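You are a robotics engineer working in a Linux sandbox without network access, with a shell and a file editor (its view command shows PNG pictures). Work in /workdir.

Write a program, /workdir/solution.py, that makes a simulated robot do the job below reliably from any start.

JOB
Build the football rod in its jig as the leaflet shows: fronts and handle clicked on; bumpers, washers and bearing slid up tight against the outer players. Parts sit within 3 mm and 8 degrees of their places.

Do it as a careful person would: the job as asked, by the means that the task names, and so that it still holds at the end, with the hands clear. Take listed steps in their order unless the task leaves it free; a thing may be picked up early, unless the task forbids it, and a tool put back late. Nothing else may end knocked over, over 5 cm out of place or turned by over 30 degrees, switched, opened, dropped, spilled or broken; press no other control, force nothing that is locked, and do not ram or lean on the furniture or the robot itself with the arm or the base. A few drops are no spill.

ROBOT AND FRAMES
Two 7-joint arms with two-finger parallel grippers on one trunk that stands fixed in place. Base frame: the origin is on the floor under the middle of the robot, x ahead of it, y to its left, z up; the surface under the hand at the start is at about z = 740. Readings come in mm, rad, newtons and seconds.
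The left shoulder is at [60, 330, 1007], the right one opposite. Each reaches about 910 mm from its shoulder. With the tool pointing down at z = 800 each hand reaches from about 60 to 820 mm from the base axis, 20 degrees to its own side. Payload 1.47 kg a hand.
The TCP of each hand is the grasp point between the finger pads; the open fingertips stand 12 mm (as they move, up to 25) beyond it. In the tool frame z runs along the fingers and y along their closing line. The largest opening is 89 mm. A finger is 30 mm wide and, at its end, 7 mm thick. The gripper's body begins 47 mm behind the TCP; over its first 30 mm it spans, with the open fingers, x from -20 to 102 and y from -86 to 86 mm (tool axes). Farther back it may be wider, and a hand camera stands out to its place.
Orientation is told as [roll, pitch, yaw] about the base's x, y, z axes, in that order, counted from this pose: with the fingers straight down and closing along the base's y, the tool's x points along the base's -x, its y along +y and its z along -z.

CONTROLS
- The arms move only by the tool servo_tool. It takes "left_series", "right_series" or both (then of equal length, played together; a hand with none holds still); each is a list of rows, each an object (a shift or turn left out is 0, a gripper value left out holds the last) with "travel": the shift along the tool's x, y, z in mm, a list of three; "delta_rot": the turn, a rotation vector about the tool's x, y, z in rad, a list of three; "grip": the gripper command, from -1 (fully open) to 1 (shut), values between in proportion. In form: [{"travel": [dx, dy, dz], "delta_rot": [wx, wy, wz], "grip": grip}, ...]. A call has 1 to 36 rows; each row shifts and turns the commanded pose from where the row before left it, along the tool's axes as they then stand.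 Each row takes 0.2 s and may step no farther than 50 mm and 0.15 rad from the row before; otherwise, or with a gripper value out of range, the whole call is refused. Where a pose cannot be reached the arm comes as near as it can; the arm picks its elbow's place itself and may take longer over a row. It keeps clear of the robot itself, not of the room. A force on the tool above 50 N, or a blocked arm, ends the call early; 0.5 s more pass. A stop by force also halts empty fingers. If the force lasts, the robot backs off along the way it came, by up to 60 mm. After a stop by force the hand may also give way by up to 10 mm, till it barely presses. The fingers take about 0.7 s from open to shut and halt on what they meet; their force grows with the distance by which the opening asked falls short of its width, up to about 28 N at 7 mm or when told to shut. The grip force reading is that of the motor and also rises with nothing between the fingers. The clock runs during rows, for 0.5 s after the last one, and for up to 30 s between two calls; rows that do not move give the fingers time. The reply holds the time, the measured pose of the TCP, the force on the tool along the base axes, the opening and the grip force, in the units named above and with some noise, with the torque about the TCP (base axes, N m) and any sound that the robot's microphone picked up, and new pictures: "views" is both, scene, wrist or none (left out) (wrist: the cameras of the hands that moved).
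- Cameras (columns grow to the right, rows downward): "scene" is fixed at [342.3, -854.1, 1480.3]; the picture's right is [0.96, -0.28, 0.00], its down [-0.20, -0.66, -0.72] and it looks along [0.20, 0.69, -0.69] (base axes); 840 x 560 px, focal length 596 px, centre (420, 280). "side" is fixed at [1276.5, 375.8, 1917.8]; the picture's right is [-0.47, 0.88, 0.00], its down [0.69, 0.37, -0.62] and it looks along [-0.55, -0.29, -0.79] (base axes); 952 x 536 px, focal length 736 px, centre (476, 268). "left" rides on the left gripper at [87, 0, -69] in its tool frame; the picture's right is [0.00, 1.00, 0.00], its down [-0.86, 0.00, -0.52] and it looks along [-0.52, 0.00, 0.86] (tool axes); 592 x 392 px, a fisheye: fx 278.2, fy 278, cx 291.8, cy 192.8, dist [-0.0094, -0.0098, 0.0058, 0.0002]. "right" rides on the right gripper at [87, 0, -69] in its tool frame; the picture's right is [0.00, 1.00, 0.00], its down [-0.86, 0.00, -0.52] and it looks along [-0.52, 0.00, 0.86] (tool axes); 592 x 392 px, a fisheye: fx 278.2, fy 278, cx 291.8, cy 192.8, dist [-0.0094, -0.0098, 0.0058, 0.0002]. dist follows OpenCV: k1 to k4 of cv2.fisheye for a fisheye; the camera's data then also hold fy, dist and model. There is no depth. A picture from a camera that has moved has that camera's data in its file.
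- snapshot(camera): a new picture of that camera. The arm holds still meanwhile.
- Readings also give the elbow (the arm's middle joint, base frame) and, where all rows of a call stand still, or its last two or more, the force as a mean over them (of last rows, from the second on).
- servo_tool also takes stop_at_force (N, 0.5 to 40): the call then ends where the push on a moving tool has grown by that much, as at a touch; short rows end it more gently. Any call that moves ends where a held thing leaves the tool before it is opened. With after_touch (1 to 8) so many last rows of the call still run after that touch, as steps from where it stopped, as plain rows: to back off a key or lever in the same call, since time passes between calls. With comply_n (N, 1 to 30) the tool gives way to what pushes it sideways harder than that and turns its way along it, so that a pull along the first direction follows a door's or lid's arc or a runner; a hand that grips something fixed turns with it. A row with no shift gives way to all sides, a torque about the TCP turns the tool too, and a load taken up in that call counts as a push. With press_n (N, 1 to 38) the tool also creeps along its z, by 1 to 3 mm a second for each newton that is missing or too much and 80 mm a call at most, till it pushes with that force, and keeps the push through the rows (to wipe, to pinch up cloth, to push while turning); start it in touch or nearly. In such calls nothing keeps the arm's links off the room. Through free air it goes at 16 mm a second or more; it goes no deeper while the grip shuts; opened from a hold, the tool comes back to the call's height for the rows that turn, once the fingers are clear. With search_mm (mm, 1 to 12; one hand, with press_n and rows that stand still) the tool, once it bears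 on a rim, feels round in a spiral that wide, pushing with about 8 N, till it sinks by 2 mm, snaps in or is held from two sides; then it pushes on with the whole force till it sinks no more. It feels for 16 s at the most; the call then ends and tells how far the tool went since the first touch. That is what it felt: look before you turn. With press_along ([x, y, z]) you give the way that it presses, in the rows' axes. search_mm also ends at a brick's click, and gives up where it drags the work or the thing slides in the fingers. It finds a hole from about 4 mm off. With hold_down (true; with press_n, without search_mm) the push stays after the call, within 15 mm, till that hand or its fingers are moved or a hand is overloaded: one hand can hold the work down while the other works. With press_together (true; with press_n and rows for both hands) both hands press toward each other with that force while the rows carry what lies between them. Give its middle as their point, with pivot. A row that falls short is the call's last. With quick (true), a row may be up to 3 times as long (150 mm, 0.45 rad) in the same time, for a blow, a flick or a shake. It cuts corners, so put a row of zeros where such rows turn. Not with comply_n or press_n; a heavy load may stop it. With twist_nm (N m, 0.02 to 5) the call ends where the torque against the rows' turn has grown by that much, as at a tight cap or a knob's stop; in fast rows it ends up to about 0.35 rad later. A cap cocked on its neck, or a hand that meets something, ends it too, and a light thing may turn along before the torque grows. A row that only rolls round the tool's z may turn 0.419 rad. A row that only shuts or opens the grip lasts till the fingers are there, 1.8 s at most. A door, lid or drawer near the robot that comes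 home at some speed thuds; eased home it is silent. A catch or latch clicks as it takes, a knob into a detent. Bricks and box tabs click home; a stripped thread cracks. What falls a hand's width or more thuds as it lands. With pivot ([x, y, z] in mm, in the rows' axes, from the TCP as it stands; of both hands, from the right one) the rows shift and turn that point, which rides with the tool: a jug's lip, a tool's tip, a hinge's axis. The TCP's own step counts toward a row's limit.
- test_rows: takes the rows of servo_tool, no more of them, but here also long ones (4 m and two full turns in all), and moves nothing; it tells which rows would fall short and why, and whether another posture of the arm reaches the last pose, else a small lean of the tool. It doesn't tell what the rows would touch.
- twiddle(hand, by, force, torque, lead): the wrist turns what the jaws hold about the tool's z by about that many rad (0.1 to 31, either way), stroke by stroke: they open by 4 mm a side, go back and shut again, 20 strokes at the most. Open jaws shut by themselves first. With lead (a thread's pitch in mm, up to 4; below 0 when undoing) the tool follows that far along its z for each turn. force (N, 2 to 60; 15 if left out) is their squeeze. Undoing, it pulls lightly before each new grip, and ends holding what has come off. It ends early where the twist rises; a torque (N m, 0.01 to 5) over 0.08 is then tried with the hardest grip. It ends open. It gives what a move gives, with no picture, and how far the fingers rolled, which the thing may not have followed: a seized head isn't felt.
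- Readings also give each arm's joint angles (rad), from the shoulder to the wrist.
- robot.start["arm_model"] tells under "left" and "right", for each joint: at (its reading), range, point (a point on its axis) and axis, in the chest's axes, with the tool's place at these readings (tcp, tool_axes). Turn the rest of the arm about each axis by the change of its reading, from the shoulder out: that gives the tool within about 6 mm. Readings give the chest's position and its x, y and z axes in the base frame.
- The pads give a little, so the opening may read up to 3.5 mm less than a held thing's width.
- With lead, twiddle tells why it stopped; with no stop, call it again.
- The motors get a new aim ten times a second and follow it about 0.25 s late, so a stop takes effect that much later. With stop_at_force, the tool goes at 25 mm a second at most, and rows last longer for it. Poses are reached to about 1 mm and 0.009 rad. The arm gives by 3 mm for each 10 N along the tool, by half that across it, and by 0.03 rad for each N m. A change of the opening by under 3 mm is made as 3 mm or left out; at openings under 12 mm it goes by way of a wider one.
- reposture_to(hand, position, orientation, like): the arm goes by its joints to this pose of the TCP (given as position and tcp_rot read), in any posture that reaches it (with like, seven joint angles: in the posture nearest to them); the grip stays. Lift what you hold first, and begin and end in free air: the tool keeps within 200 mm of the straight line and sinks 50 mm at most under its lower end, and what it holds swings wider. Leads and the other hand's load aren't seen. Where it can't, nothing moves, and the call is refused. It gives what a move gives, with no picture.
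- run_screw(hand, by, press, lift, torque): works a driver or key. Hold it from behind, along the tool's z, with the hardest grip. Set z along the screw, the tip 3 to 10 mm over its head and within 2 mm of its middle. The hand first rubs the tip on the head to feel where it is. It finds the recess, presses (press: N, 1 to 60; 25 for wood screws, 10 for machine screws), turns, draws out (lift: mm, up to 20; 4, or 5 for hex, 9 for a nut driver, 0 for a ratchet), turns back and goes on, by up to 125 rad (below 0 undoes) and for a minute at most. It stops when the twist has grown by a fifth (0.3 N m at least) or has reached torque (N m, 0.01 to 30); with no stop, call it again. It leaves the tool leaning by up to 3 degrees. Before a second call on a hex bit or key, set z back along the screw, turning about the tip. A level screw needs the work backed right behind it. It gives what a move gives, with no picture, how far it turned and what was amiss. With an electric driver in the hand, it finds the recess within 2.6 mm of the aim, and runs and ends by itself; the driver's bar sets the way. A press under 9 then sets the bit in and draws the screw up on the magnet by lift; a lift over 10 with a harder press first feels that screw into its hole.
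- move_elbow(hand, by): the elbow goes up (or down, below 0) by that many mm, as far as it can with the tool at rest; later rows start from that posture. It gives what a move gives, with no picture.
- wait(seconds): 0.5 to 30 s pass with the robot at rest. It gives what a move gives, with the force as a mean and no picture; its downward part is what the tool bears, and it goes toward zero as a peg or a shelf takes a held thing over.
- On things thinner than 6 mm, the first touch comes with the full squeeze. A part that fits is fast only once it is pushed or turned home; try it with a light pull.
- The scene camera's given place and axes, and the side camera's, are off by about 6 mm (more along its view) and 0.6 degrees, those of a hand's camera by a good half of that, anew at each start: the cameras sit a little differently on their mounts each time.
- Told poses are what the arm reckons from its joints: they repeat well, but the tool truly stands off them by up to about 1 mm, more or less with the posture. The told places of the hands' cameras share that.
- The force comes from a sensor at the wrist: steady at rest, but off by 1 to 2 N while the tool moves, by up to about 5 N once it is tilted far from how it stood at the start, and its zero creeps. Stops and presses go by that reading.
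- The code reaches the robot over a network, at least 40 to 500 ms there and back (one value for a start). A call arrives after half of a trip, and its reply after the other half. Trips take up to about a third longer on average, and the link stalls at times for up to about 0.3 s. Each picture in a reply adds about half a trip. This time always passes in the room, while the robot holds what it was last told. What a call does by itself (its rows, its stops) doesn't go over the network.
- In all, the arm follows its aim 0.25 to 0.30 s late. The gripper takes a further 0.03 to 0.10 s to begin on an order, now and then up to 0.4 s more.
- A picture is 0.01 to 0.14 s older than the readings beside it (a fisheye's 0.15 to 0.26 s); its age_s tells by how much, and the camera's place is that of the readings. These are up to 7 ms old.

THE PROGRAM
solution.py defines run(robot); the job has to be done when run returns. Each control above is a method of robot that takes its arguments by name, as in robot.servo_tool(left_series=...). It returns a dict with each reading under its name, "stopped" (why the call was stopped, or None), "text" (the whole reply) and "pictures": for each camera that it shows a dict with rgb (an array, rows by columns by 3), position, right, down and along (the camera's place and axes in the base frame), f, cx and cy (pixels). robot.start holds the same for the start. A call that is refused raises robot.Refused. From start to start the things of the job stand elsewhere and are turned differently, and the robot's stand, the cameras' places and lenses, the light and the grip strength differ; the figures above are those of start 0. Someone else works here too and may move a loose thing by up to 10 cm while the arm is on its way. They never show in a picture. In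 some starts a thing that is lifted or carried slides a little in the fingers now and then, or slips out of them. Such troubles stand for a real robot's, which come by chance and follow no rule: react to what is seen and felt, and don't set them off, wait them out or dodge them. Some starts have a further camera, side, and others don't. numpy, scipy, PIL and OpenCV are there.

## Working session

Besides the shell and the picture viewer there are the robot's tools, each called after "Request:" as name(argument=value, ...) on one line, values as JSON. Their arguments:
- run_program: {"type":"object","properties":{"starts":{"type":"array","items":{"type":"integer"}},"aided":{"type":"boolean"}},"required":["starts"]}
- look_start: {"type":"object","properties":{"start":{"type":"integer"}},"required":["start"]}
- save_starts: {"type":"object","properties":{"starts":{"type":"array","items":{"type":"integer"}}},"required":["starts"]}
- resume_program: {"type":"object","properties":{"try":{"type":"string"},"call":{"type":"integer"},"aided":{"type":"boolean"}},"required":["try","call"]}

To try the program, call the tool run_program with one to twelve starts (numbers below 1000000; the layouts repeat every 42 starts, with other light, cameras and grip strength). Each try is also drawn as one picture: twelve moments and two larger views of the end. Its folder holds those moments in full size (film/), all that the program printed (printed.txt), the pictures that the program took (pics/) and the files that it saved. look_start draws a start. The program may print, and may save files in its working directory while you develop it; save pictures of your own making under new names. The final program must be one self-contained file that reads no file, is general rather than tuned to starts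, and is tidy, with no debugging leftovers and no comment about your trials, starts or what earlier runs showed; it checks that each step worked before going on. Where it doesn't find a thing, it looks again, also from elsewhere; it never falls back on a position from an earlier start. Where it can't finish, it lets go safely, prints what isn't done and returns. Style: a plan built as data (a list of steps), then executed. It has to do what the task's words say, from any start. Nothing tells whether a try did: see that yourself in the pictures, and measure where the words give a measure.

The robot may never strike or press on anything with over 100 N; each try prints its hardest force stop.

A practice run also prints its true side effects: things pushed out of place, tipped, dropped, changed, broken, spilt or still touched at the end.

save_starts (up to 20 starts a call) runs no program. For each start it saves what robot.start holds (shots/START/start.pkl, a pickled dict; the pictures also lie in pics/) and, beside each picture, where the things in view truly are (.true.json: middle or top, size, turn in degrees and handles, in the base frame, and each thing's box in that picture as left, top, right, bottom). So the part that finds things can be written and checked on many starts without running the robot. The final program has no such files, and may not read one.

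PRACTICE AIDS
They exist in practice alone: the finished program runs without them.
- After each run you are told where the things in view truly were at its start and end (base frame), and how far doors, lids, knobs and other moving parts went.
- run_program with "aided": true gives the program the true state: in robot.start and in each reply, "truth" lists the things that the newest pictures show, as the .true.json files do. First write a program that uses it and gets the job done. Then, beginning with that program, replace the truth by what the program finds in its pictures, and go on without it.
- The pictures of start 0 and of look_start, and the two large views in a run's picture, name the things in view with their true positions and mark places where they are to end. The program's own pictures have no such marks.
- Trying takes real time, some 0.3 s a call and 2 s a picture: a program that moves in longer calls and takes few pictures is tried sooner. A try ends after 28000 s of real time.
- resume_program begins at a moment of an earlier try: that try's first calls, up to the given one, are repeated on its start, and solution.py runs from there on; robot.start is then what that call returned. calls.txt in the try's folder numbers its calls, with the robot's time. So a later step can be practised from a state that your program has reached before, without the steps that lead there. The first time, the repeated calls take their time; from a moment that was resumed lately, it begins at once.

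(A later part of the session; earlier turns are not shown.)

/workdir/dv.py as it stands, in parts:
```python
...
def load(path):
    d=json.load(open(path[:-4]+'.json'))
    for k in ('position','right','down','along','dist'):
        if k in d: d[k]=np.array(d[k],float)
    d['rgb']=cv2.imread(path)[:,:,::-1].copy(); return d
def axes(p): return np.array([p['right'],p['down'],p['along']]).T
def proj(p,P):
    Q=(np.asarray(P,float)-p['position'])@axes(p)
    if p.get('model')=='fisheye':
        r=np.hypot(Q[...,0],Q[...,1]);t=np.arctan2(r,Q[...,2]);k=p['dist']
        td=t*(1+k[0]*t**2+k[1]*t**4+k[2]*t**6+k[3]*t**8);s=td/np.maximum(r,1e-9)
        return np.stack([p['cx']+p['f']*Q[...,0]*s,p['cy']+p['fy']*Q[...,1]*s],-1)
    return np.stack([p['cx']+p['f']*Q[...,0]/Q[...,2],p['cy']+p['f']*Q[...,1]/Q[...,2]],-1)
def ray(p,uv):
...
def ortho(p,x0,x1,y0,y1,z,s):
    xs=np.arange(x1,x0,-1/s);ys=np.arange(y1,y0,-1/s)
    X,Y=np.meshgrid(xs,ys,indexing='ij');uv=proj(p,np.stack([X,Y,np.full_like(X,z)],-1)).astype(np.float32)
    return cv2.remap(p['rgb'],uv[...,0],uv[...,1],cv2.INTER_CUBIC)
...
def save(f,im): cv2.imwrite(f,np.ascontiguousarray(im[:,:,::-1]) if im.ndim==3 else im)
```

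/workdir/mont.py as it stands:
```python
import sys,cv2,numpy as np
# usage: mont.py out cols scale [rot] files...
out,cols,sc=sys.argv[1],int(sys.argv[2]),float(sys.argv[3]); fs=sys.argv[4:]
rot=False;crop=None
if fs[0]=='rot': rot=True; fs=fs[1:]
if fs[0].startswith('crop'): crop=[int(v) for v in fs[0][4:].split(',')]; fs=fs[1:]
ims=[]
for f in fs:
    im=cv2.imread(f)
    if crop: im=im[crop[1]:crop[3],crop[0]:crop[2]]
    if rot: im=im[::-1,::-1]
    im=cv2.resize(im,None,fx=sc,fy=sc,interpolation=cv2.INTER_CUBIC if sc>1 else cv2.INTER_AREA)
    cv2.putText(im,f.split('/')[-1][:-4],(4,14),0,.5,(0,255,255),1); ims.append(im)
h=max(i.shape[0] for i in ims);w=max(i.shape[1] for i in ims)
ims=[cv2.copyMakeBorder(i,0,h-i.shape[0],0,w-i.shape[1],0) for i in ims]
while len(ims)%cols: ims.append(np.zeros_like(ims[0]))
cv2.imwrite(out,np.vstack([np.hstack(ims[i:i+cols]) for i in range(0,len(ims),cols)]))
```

Request:
run_program(starts=[0], aided=true)

```text
start 0: the program ran to its end; ended at 97 s after 87 calls; force stops 0; side effects: none; picture: runs/005_start0/film.png
truly, at the start (base frame, mm): player back middle [746.0, -385.0, 747.0], turned 106.0 degrees; player back middle [517.0, -341.0, 747.0], turned -123.0 degrees; player back middle [548.0, -515.0, 747.0], turned 50.0 degrees; football rod middle [740.0, -70.0, 772.0], turned -179.0 degrees; rod washer middle [640.0, 98.0, 764.0], turned -180.0 degrees; rod bumper middle [640.0, 48.0, 763.0], turned -180.0 degrees; rod bumper middle [640.0, -17.0, 763.0], turned -180.0 degrees; rod washer middle [640.0, -67.0, 764.0], turned -180.0 degrees; rod bearing middle [640.0, -122.0, 767.0], turned -180.0 degrees; player front middle [501.0, 346.0, 747.0], turned 167.0 degrees; player front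 middle [635.0, 265.0, 747.0], turned -30.0 degrees; player front middle [636.0, 369.0, 747.0], turned 80.0 degrees; rod handle middle [640.0, -237.0, 764.0], turned -180.0 degrees; fittings rack middle [639.0, -92.0, 749.0], turned -90.0 degrees; rod rest middle [739.0, -70.0, 756.0], turned -89.0 degrees
truly, at the end (base frame, mm): player back middle [746.0, -385.0, 747.0], turned 106.0 degrees; player back middle [517.0, -341.0, 747.0], turned -123.0 degrees; player back middle [548.0, -515.0, 747.0], turned 50.0 degrees; football rod middle [740.0, -70.0, 772.0], turned -179.0 degrees; rod washer middle [640.0, 98.0, 764.0], turned -180.0 degrees; rod bumper middle [640.0, 48.0, 763.0], turned -180.0 degrees; rod bumper middle [640.0, -17.0, 763.0], turned -180.0 degrees; rod washer middle [640.0, -67.0, 764.0], turned -180.0 degrees; rod bearing middle [640.0, -122.0, 767.0], turned -180.0 degrees; player front middle [501.0, 346.0, 747.0], turned 167.0 degrees; player front middle [635.0, 265.0, 747.0], turned -30.0 degrees; player front middle [636.0, 369.0, 747.0], turned 80.0 degrees; rod handle middle [640.0, -237.0, 764.0], turned -180.0 degrees; fittings rack middle [639.0, -92.0, 749.0], turned -90.0 degrees; rod rest middle [739.0, -70.0, 756.0], turned -89.0 degrees; football rod leaflet middle [884.0, -75.0, 873.0], turned -90.0 degrees
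ged by as much as was asked; the commanded pose now lies on the row's line, as far along as the tool got
right -> [ 400 -350  900] err [-0.5 -0.2  0.2] F [0.1, 0.0, -0.1] w 88.8
right -> [ 560 -200  900] err [ 0.   1.  -1.4] F [0.1, -0.2, -0.3] w 88.8
right -> [ 560 -200  900] err [ 0.1 -0.7  0.6] F [0.2, -0.1, -0.1] w 88.8
right -> [ 560 -100  930] err [-0.6  0.6  0.1] F [0.2, -0.3, 0.0] w 88.8
right -> [ 560 -100  930] err [-0.2  0.4 -1.3] F [0.3, 0.4, 0.0] w 88.8
right -> [560 -30 880] err [ 1.3 -1.1  0.7] F [0.0, -0.2, -0.3] w 88.8
right -> [560 -30 880] err [-1.4  1.1 -0.5] F [0.1, -0.2, -0.4] w 88.8
right -> [500 -30 900] err [ 0.4 -1.5  0.3] F [0.0, -0.1, -0.2] w 88.8
right -> [500 -30 900] err [ 0.1  1.2 -0.8] F [-0.1, -0.4, 0.1] w 88.8
right -> [ 560 -130  900] err [-0.2 -0.6  1.2] F [0.1, -0.2, 0.2] w 88.8
right -> [ 560 -130  900] err [-0.7  0.   0. ] F [0.2, -0.4, 0.1] w 88.8
right -> [ 560 -200  900] err [ 0.5 -0.2  0. ] F [0.1, -0.2, -0.2] w 88.8
right -> [ 560 -200  900] err [-0.3  0.3  0.2] F [0.2, -0.4, 0.0] w 88.8
right -> [ 540 -200  870] err [ 0.4 -0.1 -0.5] F [0.2, -0.3, -0.2] w 88.8
right -> [ 540 -200  870] err [ 0.1 -0.1  0.6] F [0.2, -0.2, -0.3] w 88.8
right -> [ 540 -300  850] err [-0.7  0.   0. ] F [0.2, -0.2, -0.2] w 88.8
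right -> [ 540 -300  850] err [ 0.1 -0.1 -0.2] F [0.2, -0.3, 0.0] w 88.8
right -> [ 540 -100  900] err [-1.   0.5  0.9] F [0.5, -0.2, 0.0] w 88.8
right -> [ 540 -100  900] err [ 0.2 -0.1 -0.1] F [0.4, 0.0, 0.0] w 88.8
right -> [ 500 -200  900] err [ 0.3 -0.7 -0.7] F [0.2, 0.1, -0.1] w 88.8
right -> [ 500 -200  900] err [-0.8  0.   0.3] F [0.4, -0.1, 0.0] w 88.8
right -> [ 480 -200  900] err [0.6 0.3 0. ] F [0.3, -0.7, 0.4] w 88.8
right -> [ 480 -200  900] err [-0.3  0.  -0.1] F [0.2, -0.1, -0.1] w 88.8
right -> [480 -50 900] err [-0.5  0.4 -0.9] F [-0.1, -0.3, -0.1] w 88.8
right -> [480 -50 900] err [ 0.6 -0.3  0.1] F [0.1, -0.7, 0.1] w 88.8
right -> [ 480 -150  900] err [0.3 0.3 0.4] F [0.4, -0.1, -0.1] w 88.8
right -> [ 480 -150  900] err [-0.7  0.6 -0.4] F [0.1, -0.4, 0.0] w 88.8
right -> [ 480 -150  900] err [ 0.3 -0.9 -0.2] F [0.1, -0.3, 0.0] w 88.8
right -> [ 480 -150  900] err [ 0.4  0.3 -0.4] F [0.1, -0.1, -0.2] w 88.8
right -> [ 540 -190  850] err [-0.1  0.2  0.2] F [0.5, 0.3, 0.3] w 88.8
right -> [ 540 -190  850] err [-0.1  0.1 -0.1] F [0.2, -0.1, 0.0] w 88.8
right -> [ 540 -100  850] err [ 0.5 -0.5 -1.1] F [0.1, 0.2, -0.5] w 88.8
right -> [ 540 -100  850] err [0.3 0.5 1. ] F [0.1, -0.2, -0.3] w 88.8
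```

```bash
cd /workdir; head -58 runs/005_start0/printed.txt | cut -c1-330; ls runs/005_start0/pics/*right.png | tr '\n' ' ' | sed 's/runs.005_start0.pics.//g'
```

```text
left -> [ 420  330 1040] err [-0.8  0.1 -0.6] F [0.1, -0.2, -0.1] w 88.8
right -> [ 400 -350  850] err [-1.3 -0.1 -0.1] F [0.1, 0.1, 0.4] w 88.8
([398.7, -350.1, 849.9], [0.0, -0.001, -0.496])
right -> [ 400 -350  850] err [1.3 0.3 0.4] F [0.1, 0.1, 0.2] w 88.8
([401.3, -349.7, 850.4], [0.002, 0.0, -0.506])
right -> [ 400 -350  850] err [-0.1 -0.1  0.1] F [0.3, 0.1, 0.1] w 88.8
([399.9, -350.1, 850.1], [0.002, 0.0, -0.498])
right -> [ 400 -350  850] err [ 0.1 -0.1  0.2] F [0.5, 0.3, 0.1] w 88.8
([400.1, -350.1, 850.2], [0.002, 0.0, -0.498])
zero ([400.0, -350.1, 850.2], [0.002, 0.0, -0.498])
zero ([400.0, -350.1, 850.2], [0.002, 0.0, -0.498])
zero ([400.0, -350.1, 850.2], [0.002, 0.0, -0.498])
0.3 ([400.1, -350.1, 850.2], [0.002, 0.0, -0.498])
0.3 ([400.3, -349.3, 850.4], [0.002, 0.0, -0.498])
0.3 ([400.2, -349.4, 850.3], [0.002, 0.0, -0.498])
0.3 ([400.2, -349.4, 850.3], [0.002, 0.0, -0.498])
0.3 ([400.5, -348.1, 850.3], [0.002, 0.0, -0.498])
0.3 ([400.5, -348.2, 850.3], [0.002, 0.0, -0.498])
right -> [ 400 -350  780] err [-0.2 -0.5  0.1] F [0.0, -0.1, -0.1] w 88.8
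right grip -1 88.8 0.2
{'stopped': None, 'text': 'taken', 'taken': ''}
stopped stopped in row 16 (right hand): the force on the tool changed by as much as was asked; the commanded pose now lies on the row's line, as far along as the tool got
right -> [ 400 -350  745] err [ 0.  -0.1  7.2] F [0.3, -0.2, 0.1] w 88.8
touch -1 88.8 ([400.0, -350.1, 752.2], [-0.003, -0.003, -0.506]) [0.3, -0.2, 0.1] 21.2
right -> [ 400 -350  780] err [ 0.3 -0.4  0.1] F [0.3, -0.3, 0.1] w 66.7
right grip -0.5 66.7 0.1
stopped stopped in row 12 (right hand): the force on the tool changed by as much as was asked; the commanded pose now lies on the row's line, as far along as the tool got
right -> [ 400 -350  745] err [-0.3 -0.3 14.4] F [0.2, -0.1, 1.3] w 67.3
touch -0.5 67.3 ([399.7, -350.3, 759.4], [0.0, 0.002, -0.501]) [0.2, -0.1, 1.3] 26.4
right -> [ 400 -350  780] err [-0.1  0.5  0.2] F [0.2, -0.4, 0.1] w 48.8
right grip -0.1 48.8 0.0
stopped stopped in row 11 (right hand): the force on the tool changed by as much as was asked; the commanded pose now lies on the row's line, as far along as the tool got
right -> [ 400 -350  745] err [ 0.4  0.4 18. ] F [0.2, 0.0, 0.5] w 48.8
touch -0.1 48.8 ([400.4, -349.6, 763.0], [-0.002, 0.004, -0.499]) [0.2, 0.0, 0.5] 31.7
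right -> [ 400 -350  780] err [-0.9 -0.1  0.3] F [0.1, -0.1, -0.1] w 32.7
right grip 0.25 32.7 0.1
stopped stopped in row 9 (right hand): the force on the tool changed by as much as was asked; the commanded pose now lies on the row's line, as far along as the tool got
right -> [ 400 -350  745] err [-0.9 -0.4 19.8] F [0.5, -0.3, 0.9] w 32.7
touch 0.25 32.7 ([399.1, -350.4, 764.8], [0.0, -0.002, -0.501]) [0.5, -0.3, 0.9] 36.8
right -> [ 400 -350  780] err [ 0.7 -0.4 -0.2] F [0.2, -0.5, -0.3] w 18.2
right grip 0.6 18.2 0.1
stopped stopped in row 10 (right hand): the force on the tool changed by as much as was asked; the commanded pose now lies on the row's line, as far along as the tool got
right -> [ 400 -350  745] err [ 0.9  0.1 20.2] F [0.2, -0.2, -0.1] w 18.2
touch 0.6 18.2 ([400.9, -349.9, 765.2], [0.0, 0.0, -0.501]) [0.2, -0.2, -0.1] 41.6
right -> [ 400 -350  780] err [0.  0.1 0.1] F [0.6, -0.2, 0.0] w 0.0
right grip 1 0.0 22.4
stopped stopped in row 10 (right hand): the force on the tool changed by as much as was asked; the commanded pose now lies on the row's line, as far along as the tool got
right -> [ 400 -350  745] err [-0.1 -0.2 19.3] F [0.1, -0.4, -0.2] w 0.0
touch 1 0.0 ([399.9, -350.2, 764.3], [-0.001, 0.002, -0.499]) [0.1, -0.4, -0.2] 46.8
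time_s: 46.8
left_position: [419.5, 329.9, 1039.6]
left_tcp_rot: [0.0, 0.0, 0.0]
left_wrist_force: [0.1, -0.2, 0.0]
left_moment: [0.02, 0.02, -0.01]
left_width: 88.8
left_grip_force: 0.0
left_joint angles: [0.298, -0.421, -0.246, 2.229, -0.103, 1.323, -3.044]
left_elbow: [-6.0, 364.1, 1295.1]
000_right.png 020_right.png 025_right.png 030_right.png 035_right.png 040_right.png 045_right.png 051_right.png 055_right.png 058_right.png 061_right.png 065_right.png 069_right.png 072_right.png 076_right.png 079_right.png 083_right.png 086_right.png 090_right.png 094_right.png 097_right.png 101_right.png 104_right.png 
```

```bash
cd /workdir; cat > ba.py <<'E'
from dv import *
from scipy.optimize import least_squares
from scipy.spatial.transform import Rotation as Rot
import itertools
def corr(p,e):
    q=dict(p);A=axes(p);q['position']=p['position']+A@e[:3];B=A@Rot.from_rotvec(e[3:6]).as_matrix()
    q['right'],q['down'],q['along']=B.T;return q
def calib(P):
    sift=cv2.SIFT_create(contrastThreshold=.01);K=[]
    for p in P:
        g=cv2.cvtColor(p['rgb'],cv2.COLOR_RGB2GRAY);m=np.zeros_like(g);m[:225,40:-40]=255;m[:350,215:380]=255
        g2=cv2.resize(g,None,fx=2,fy=2,interpolation=cv2.INTER_CUBIC)
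        k,d=sift.detectAndCompute(g2,cv2.resize(m,None,fx=2,fy=2));K.append((np.array([x.pt for x in k])/2-.375,d))
    M=[]
    for i,j in itertools.combinations(range(len(P)),2):
        ms=[a for a,b in cv2.BFMatcher().knnMatch(K[i][1],K[j][1],k=2) if a.distance<.75*b.distance]
        if ms and np.linalg.norm(P[i]['position']-P[j]['position'])>30: M.append((i,j,K[i][0][[m.queryIdx for m in ms]],K[j][0][[m.trainIdx for m in ms]]))
    def res(e):
        Q=[corr(p,e) for p in P];out=[]
        for i,j,a,b in M:
            r1,r2=ray(Q[i],a),ray(Q[j],b);t=Q[j]['position']-Q[i]['position'];t/=np.linalg.norm(t)
            n1=np.cross(t,r1);n2=np.cross(t,r2)
            out.append(278*np.sum(n1*r2,1)/np.sqrt(np.sum(n1**2,1)+np.sum(n2**2,1)))
        return np.concatenate(out)
    e=np.zeros(6)
    for fs in (3,1,.4):
        s=least_squares(res,e,loss='cauchy',f_scale=fs,x_scale=[1,1,1,.005,.005,.005]);e=s.x
    r=res(e);print(len(r),np.median(abs(res(e*0))),np.median(abs(r)),np.mean(abs(r)<1),e[:3].round(2),np.degrees(e[3:]).round(3))
    return e
if __name__=='__main__':
    F=sorted(glob.glob('runs/005_start0/pics/*right.png'))[7:]
    P=[load(f) for f in F];e=calib(P);np.save('tmp/e0r.npy',e)
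    calib(P[::2]);calib(P[1::2])
E
python3 ba.py;  python3 mont.py tmp/a.png 4 .8 $(ls runs/005_start0/pics/*right.png | tail -16)
```

```text
7919 1.680411060725249 1.1758011983205672 0.47619648945573934 [-0.61  3.61 -3.92] [ 0.012 -0.109  0.164]
1946 1.7262990294670546 1.0891449650182627 0.4886947584789311 [-0.82  3.57 -4.2 ] [-0.018 -0.051  0.146]
1615 2.3643593405913865 1.715655186042282 0.43034055727554177 [-0.46  4.35 -3.92] [ 0.164 -0.155  0.11 ]
```

View /workdir/tmp/a.png

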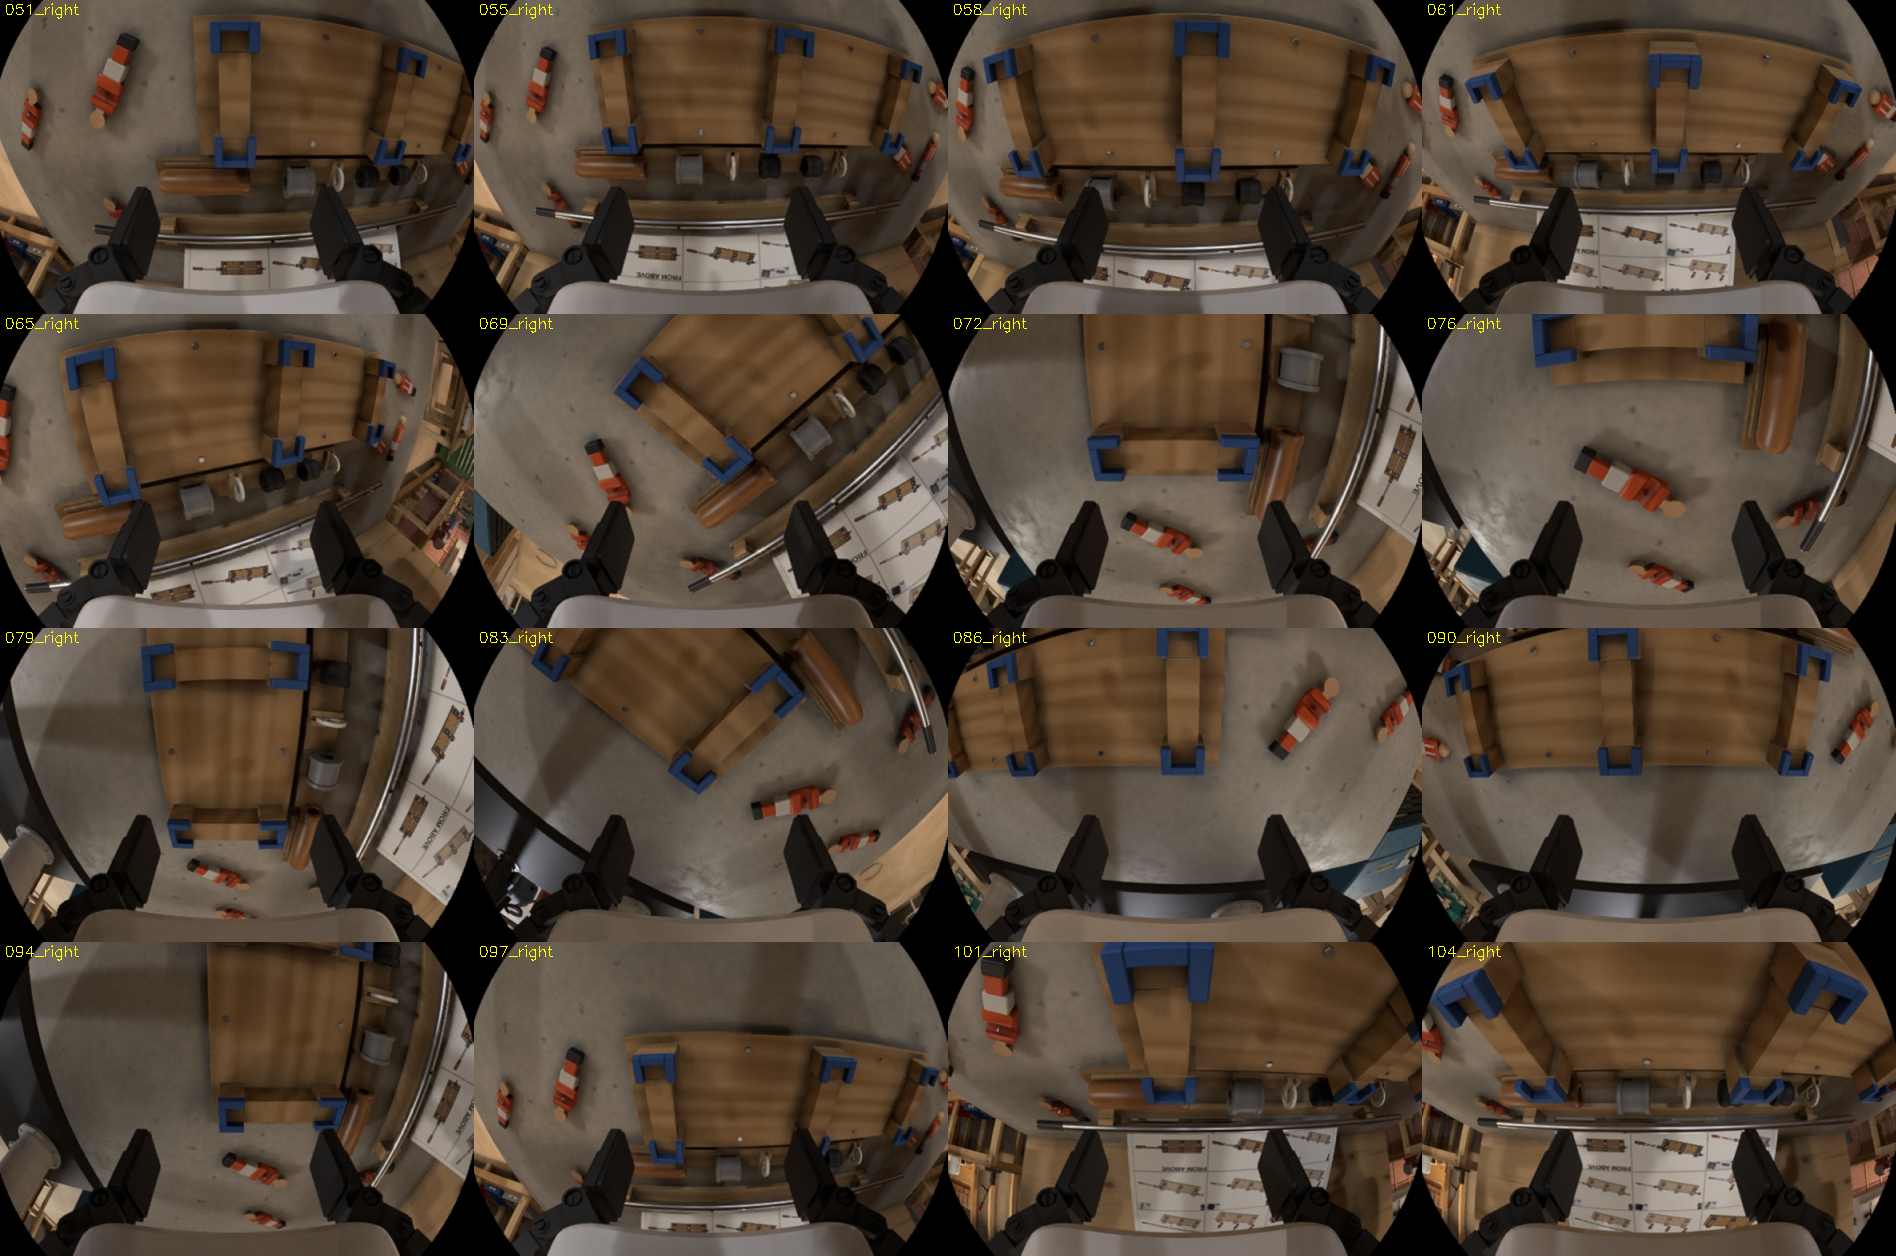

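```bash
cd /workdir; cat > m1.py <<'E'
from ba import *
e=np.load('tmp/e0r.npy')
L=lambda n,r='005':corr(load(f'runs/{r}_start0/pics/{n:03d}_right.png'),e)
def grid(im,x0,x1,y0,y1,s,d=10):
    im=im.copy()
    for x in range(int(np.ceil(x0/d))*d,int(x1),d):
        r=int(round((x1-x)*s));im[r:r+1,::4]=(255,255,0);cv2.putText(im,str(x),(0,r),0,.35,(255,255,0),1)
    for y in range(int(np.ceil(y0/d))*d,int(y1),d):
        c=int(round((y1-y)*s));im[::4,c:c+1]=(255,255,0)
        if y%20==0: cv2.putText(im,str(y),(c,10),0,.35,(255,255,0),1)
    return im
def sweep(P,box,zs):
    sc=[]
    for z in zs:
        I=np.array([ortho(p,*box,z,3).astype(float).sum(2) for p in P]);I-=I.mean((1,2),keepdims=True);I/=I.std((1,2),keepdims=True)
        sc.append(I.var(0).mean())
    return zs[np.argmin(sc)],round(min(sc),2)
if __name__=='__main__':
    P=[L(n) for n in (51,55,65,69,72,86,97)]
    print('screw',sweep([L(n) for n in (51,55,58,65,69,72,79)],(580,600,-130,-108),np.arange(745,760,.5)))
    z=799
    ims=[grid(ortho(p,445,625,-250,-170,z,5),445,625,-250,-170,5) for p in (L(51),L(72),L(86),L(97))]
    save('tmp/a.png',np.hstack(ims))
E
python3 m1.py
```

```text
screw (np.float64(759.5), np.float64(0.34))
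```

View /workdir/tmp/a.png

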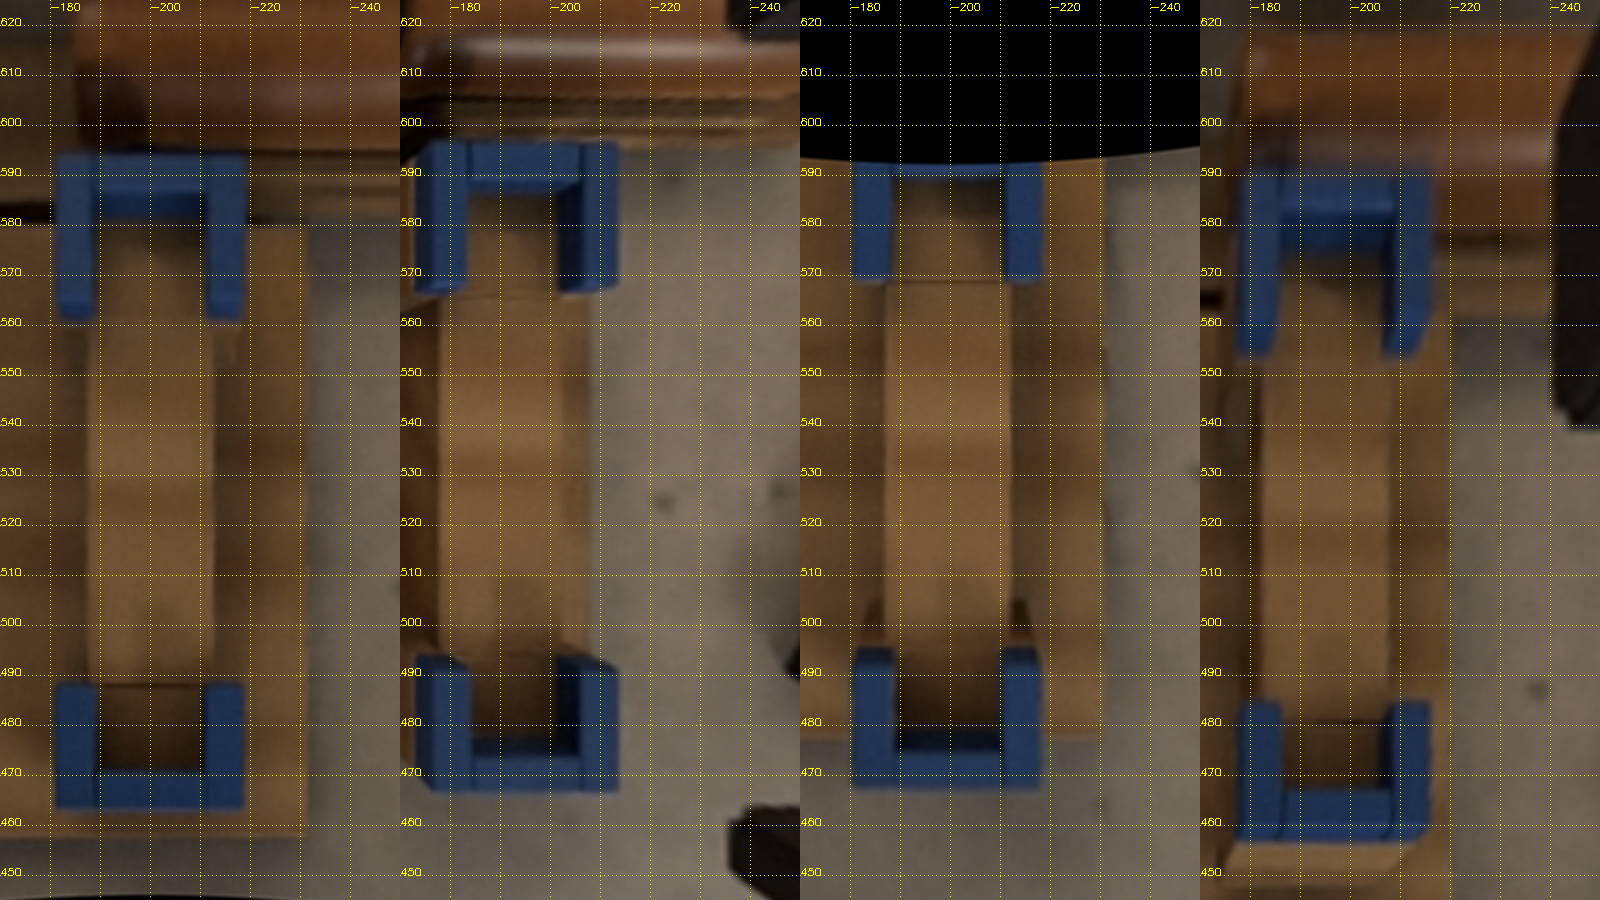

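```bash
cd /workdir; cat > m2.py <<'E'
from m1 import *
def tri(obs):
    A=np.zeros((3,3));b=np.zeros(3)
    for p,uv in obs:
        d=ray(p,np.array(uv,float));M=np.eye(3)-np.outer(d,d);A+=M;b+=M@p['position']
    return np.linalg.solve(A,b)
P=[L(n) for n in (51,55,65,69,72,86,97,58,61,79,90,94)]
def blue(im):
    im=im.astype(float);return (im[...,2]-im[...,0])/(im.sum(2)+20)
# carve: intersection of the blue masks at each height
for z in (776,778,780,782,784,786,788,790,792,794):
    I=np.array([blue(ortho(p,455,610,-225,-175,z,5)) for p in [L(n) for n in (51,55,65,69,72,97,58,61,94)]])
    m=I.min(0)>0.02
    n,l,st,c=cv2.connectedComponentsWithStats(m.astype(np.uint8))
    print(z,[(round(610-(s[1]+s[3])/5,1),round(610-s[1]/5,1),round(-175-(s[0]+s[2])/5,1),round(-175-s[0]/5,1),s[4]//25) for s in st[1:] if s[4]>200])
z=790
ims=[grid(ortho(p,445,625,-240,-160,z,5),445,625,-240,-160,5) for p in (L(51),L(72),L(86),L(101))]
save('tmp/a.png',np.hstack(ims))
E
python3 m2.py
```

```text
776 [(np.float64(576.0), np.float64(606.6), np.float64(-222.4), np.float64(-186.4), np.int32(356)), (np.float64(465.0), np.float64(486.4), np.float64(-221.4), np.float64(-186.2), np.int32(193))]
778 [(np.float64(573.6), np.float64(605.8), np.float64(-222.2), np.float64(-184.6), np.int32(502)), (np.float64(464.2), np.float64(487.0), np.float64(-221.2), np.float64(-184.4), np.int32(317))]
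780 [(np.float64(571.4), np.float64(605.0), np.float64(-222.0), np.float64(-182.8), np.int32(651)), (np.float64(463.4), np.float64(487.8), np.float64(-221.0), np.float64(-182.6), np.int32(446))]
782 [(np.float64(569.4), np.float64(604.2), np.float64(-221.8), np.float64(-181.0), np.int32(790)), (np.float64(462.6), np.float64(488.4), np.float64(-220.8), np.float64(-180.8), np.int32(576))]
784 [(np.float64(568.8), np.float64(603.4), np.float64(-221.6), np.float64(-180.0), np.int32(848)), (np.float64(461.8), np.float64(488.6), np.float64(-220.6), np.float64(-180.0), np.int32(646))]
786 [(np.float64(568.4), np.float64(602.6), np.float64(-221.4), np.float64(-179.8), np.int32(854)), (np.float64(461.8), np.float64(488.6), np.float64(-220.4), np.float64(-179.6), np.int32(659))]
788 [(np.float64(568.0), np.float64(601.8), np.float64(-220.6), np.float64(-179.4), np.int32(835)), (np.float64(461.8), np.float64(488.6), np.float64(-220.2), np.float64(-179.6), np.int32(658))]
790 [(np.float64(567.6), np.float64(600.6), np.float64(-219.8), np.float64(-179.2), np.int32(779)), (np.float64(462.0), np.float64(488.6), np.float64(-219.6), np.float64(-179.8), np.int32(628))]
792 [(np.float64(567.2), np.float64(598.4), np.float64(-218.4), np.float64(-179.2), np.int32(626)), (np.float64(462.2), np.float64(488.0), np.float64(-218.4), np.float64(-180.0), np.int32(546))]
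794 [(np.float64(567.0), np.float64(595.6), np.float64(-215.8), np.float64(-179.6), np.int32(459)), (np.float64(463.2), np.float64(487.0), np.float64(-216.0), np.float64(-180.2), np.int32(383))]
```

View /workdir/tmp/a.png

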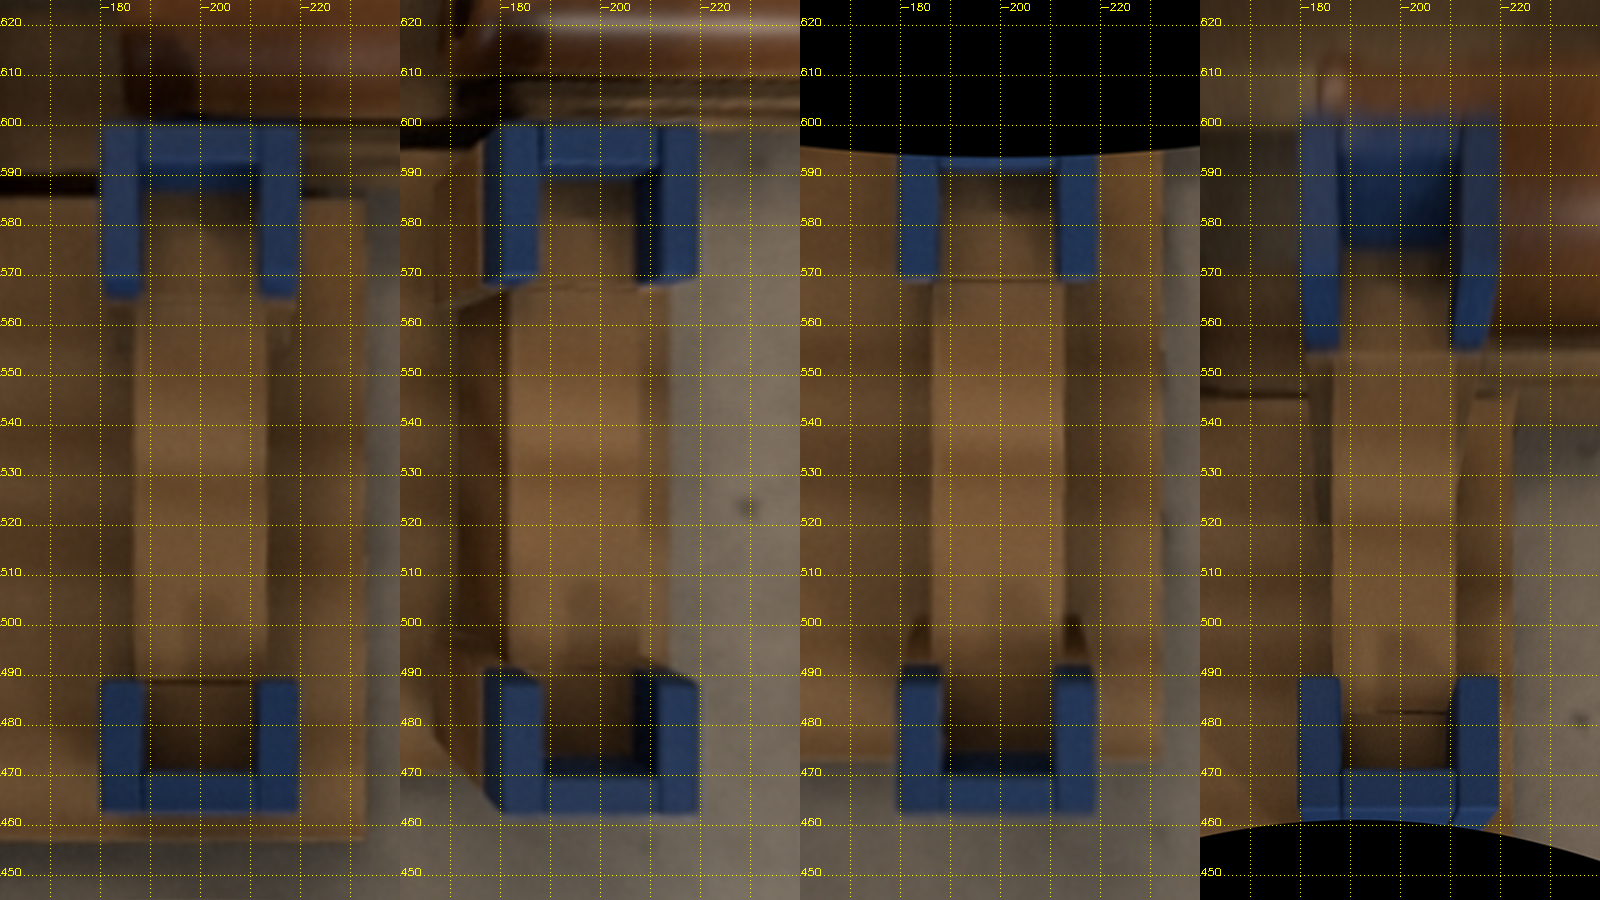

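```bash
cd /workdir; cat > m3.py <<'E'
from m1 import *
def lortho(p,c,ang,z,a,b,s):
    u=np.array([np.cos(ang),np.sin(ang),0]);v=np.array([-u[1],u[0],0])
    A,B=np.meshgrid(np.arange(-a,a,1/s),np.arange(b,-b,-1/s))
    uv=proj(p,np.array([c[0],c[1],z])+A[...,None]*u+B[...,None]*v).astype(np.float32)
    im=cv2.remap(p['rgb'],uv[...,0],uv[...,1],cv2.INTER_CUBIC);im=np.clip(im*1.5,0,255).astype(np.uint8)
    for x in range(-a,a+1,10):
        im[::5,min(int((x+a)*s),im.shape[1]-1)]=(255,255,0);cv2.putText(im,str(x),(int((x+a)*s),10),0,.35,(255,255,0),1)
    for y in range(-20,21,10): im[int((b-y)*s),::5]=(255,255,0)
    return im
if __name__=='__main__':
    ims=[lortho(p,(517,-341),np.radians(-33),754,70,25,6.5) for p in (L(34,'004'),L(76),L(86))]
    pl=load('runs/004_start0/pics/038_left.png')
    ims.append(lortho(pl,(501,346),np.radians(257),752,70,25,6.5))
    ims.append(lortho(pl,(636,369),np.radians(170),745,70,25,6.5))
    ims.append(lortho(L(101),(517,-341),np.radians(-33),754,70,25,6.5))
    save('tmp/a.png',np.vstack([np.hstack(ims[i:i+2]) for i in (0,2,4)]))
    ims=[]
    for p in (L(21,'004'),L(26,'004'),L(28,'004'),L(30,'004')):
        o=ortho(p,610,765,-460,320,779,2.4);ims.append(grid(np.clip(o*1.5,0,255).astype(np.uint8),610,765,-460,320,2.4,20))
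    save('tmp/b.png',np.vstack(ims))
E
python3 m3.py
```

```text
(no output)
```

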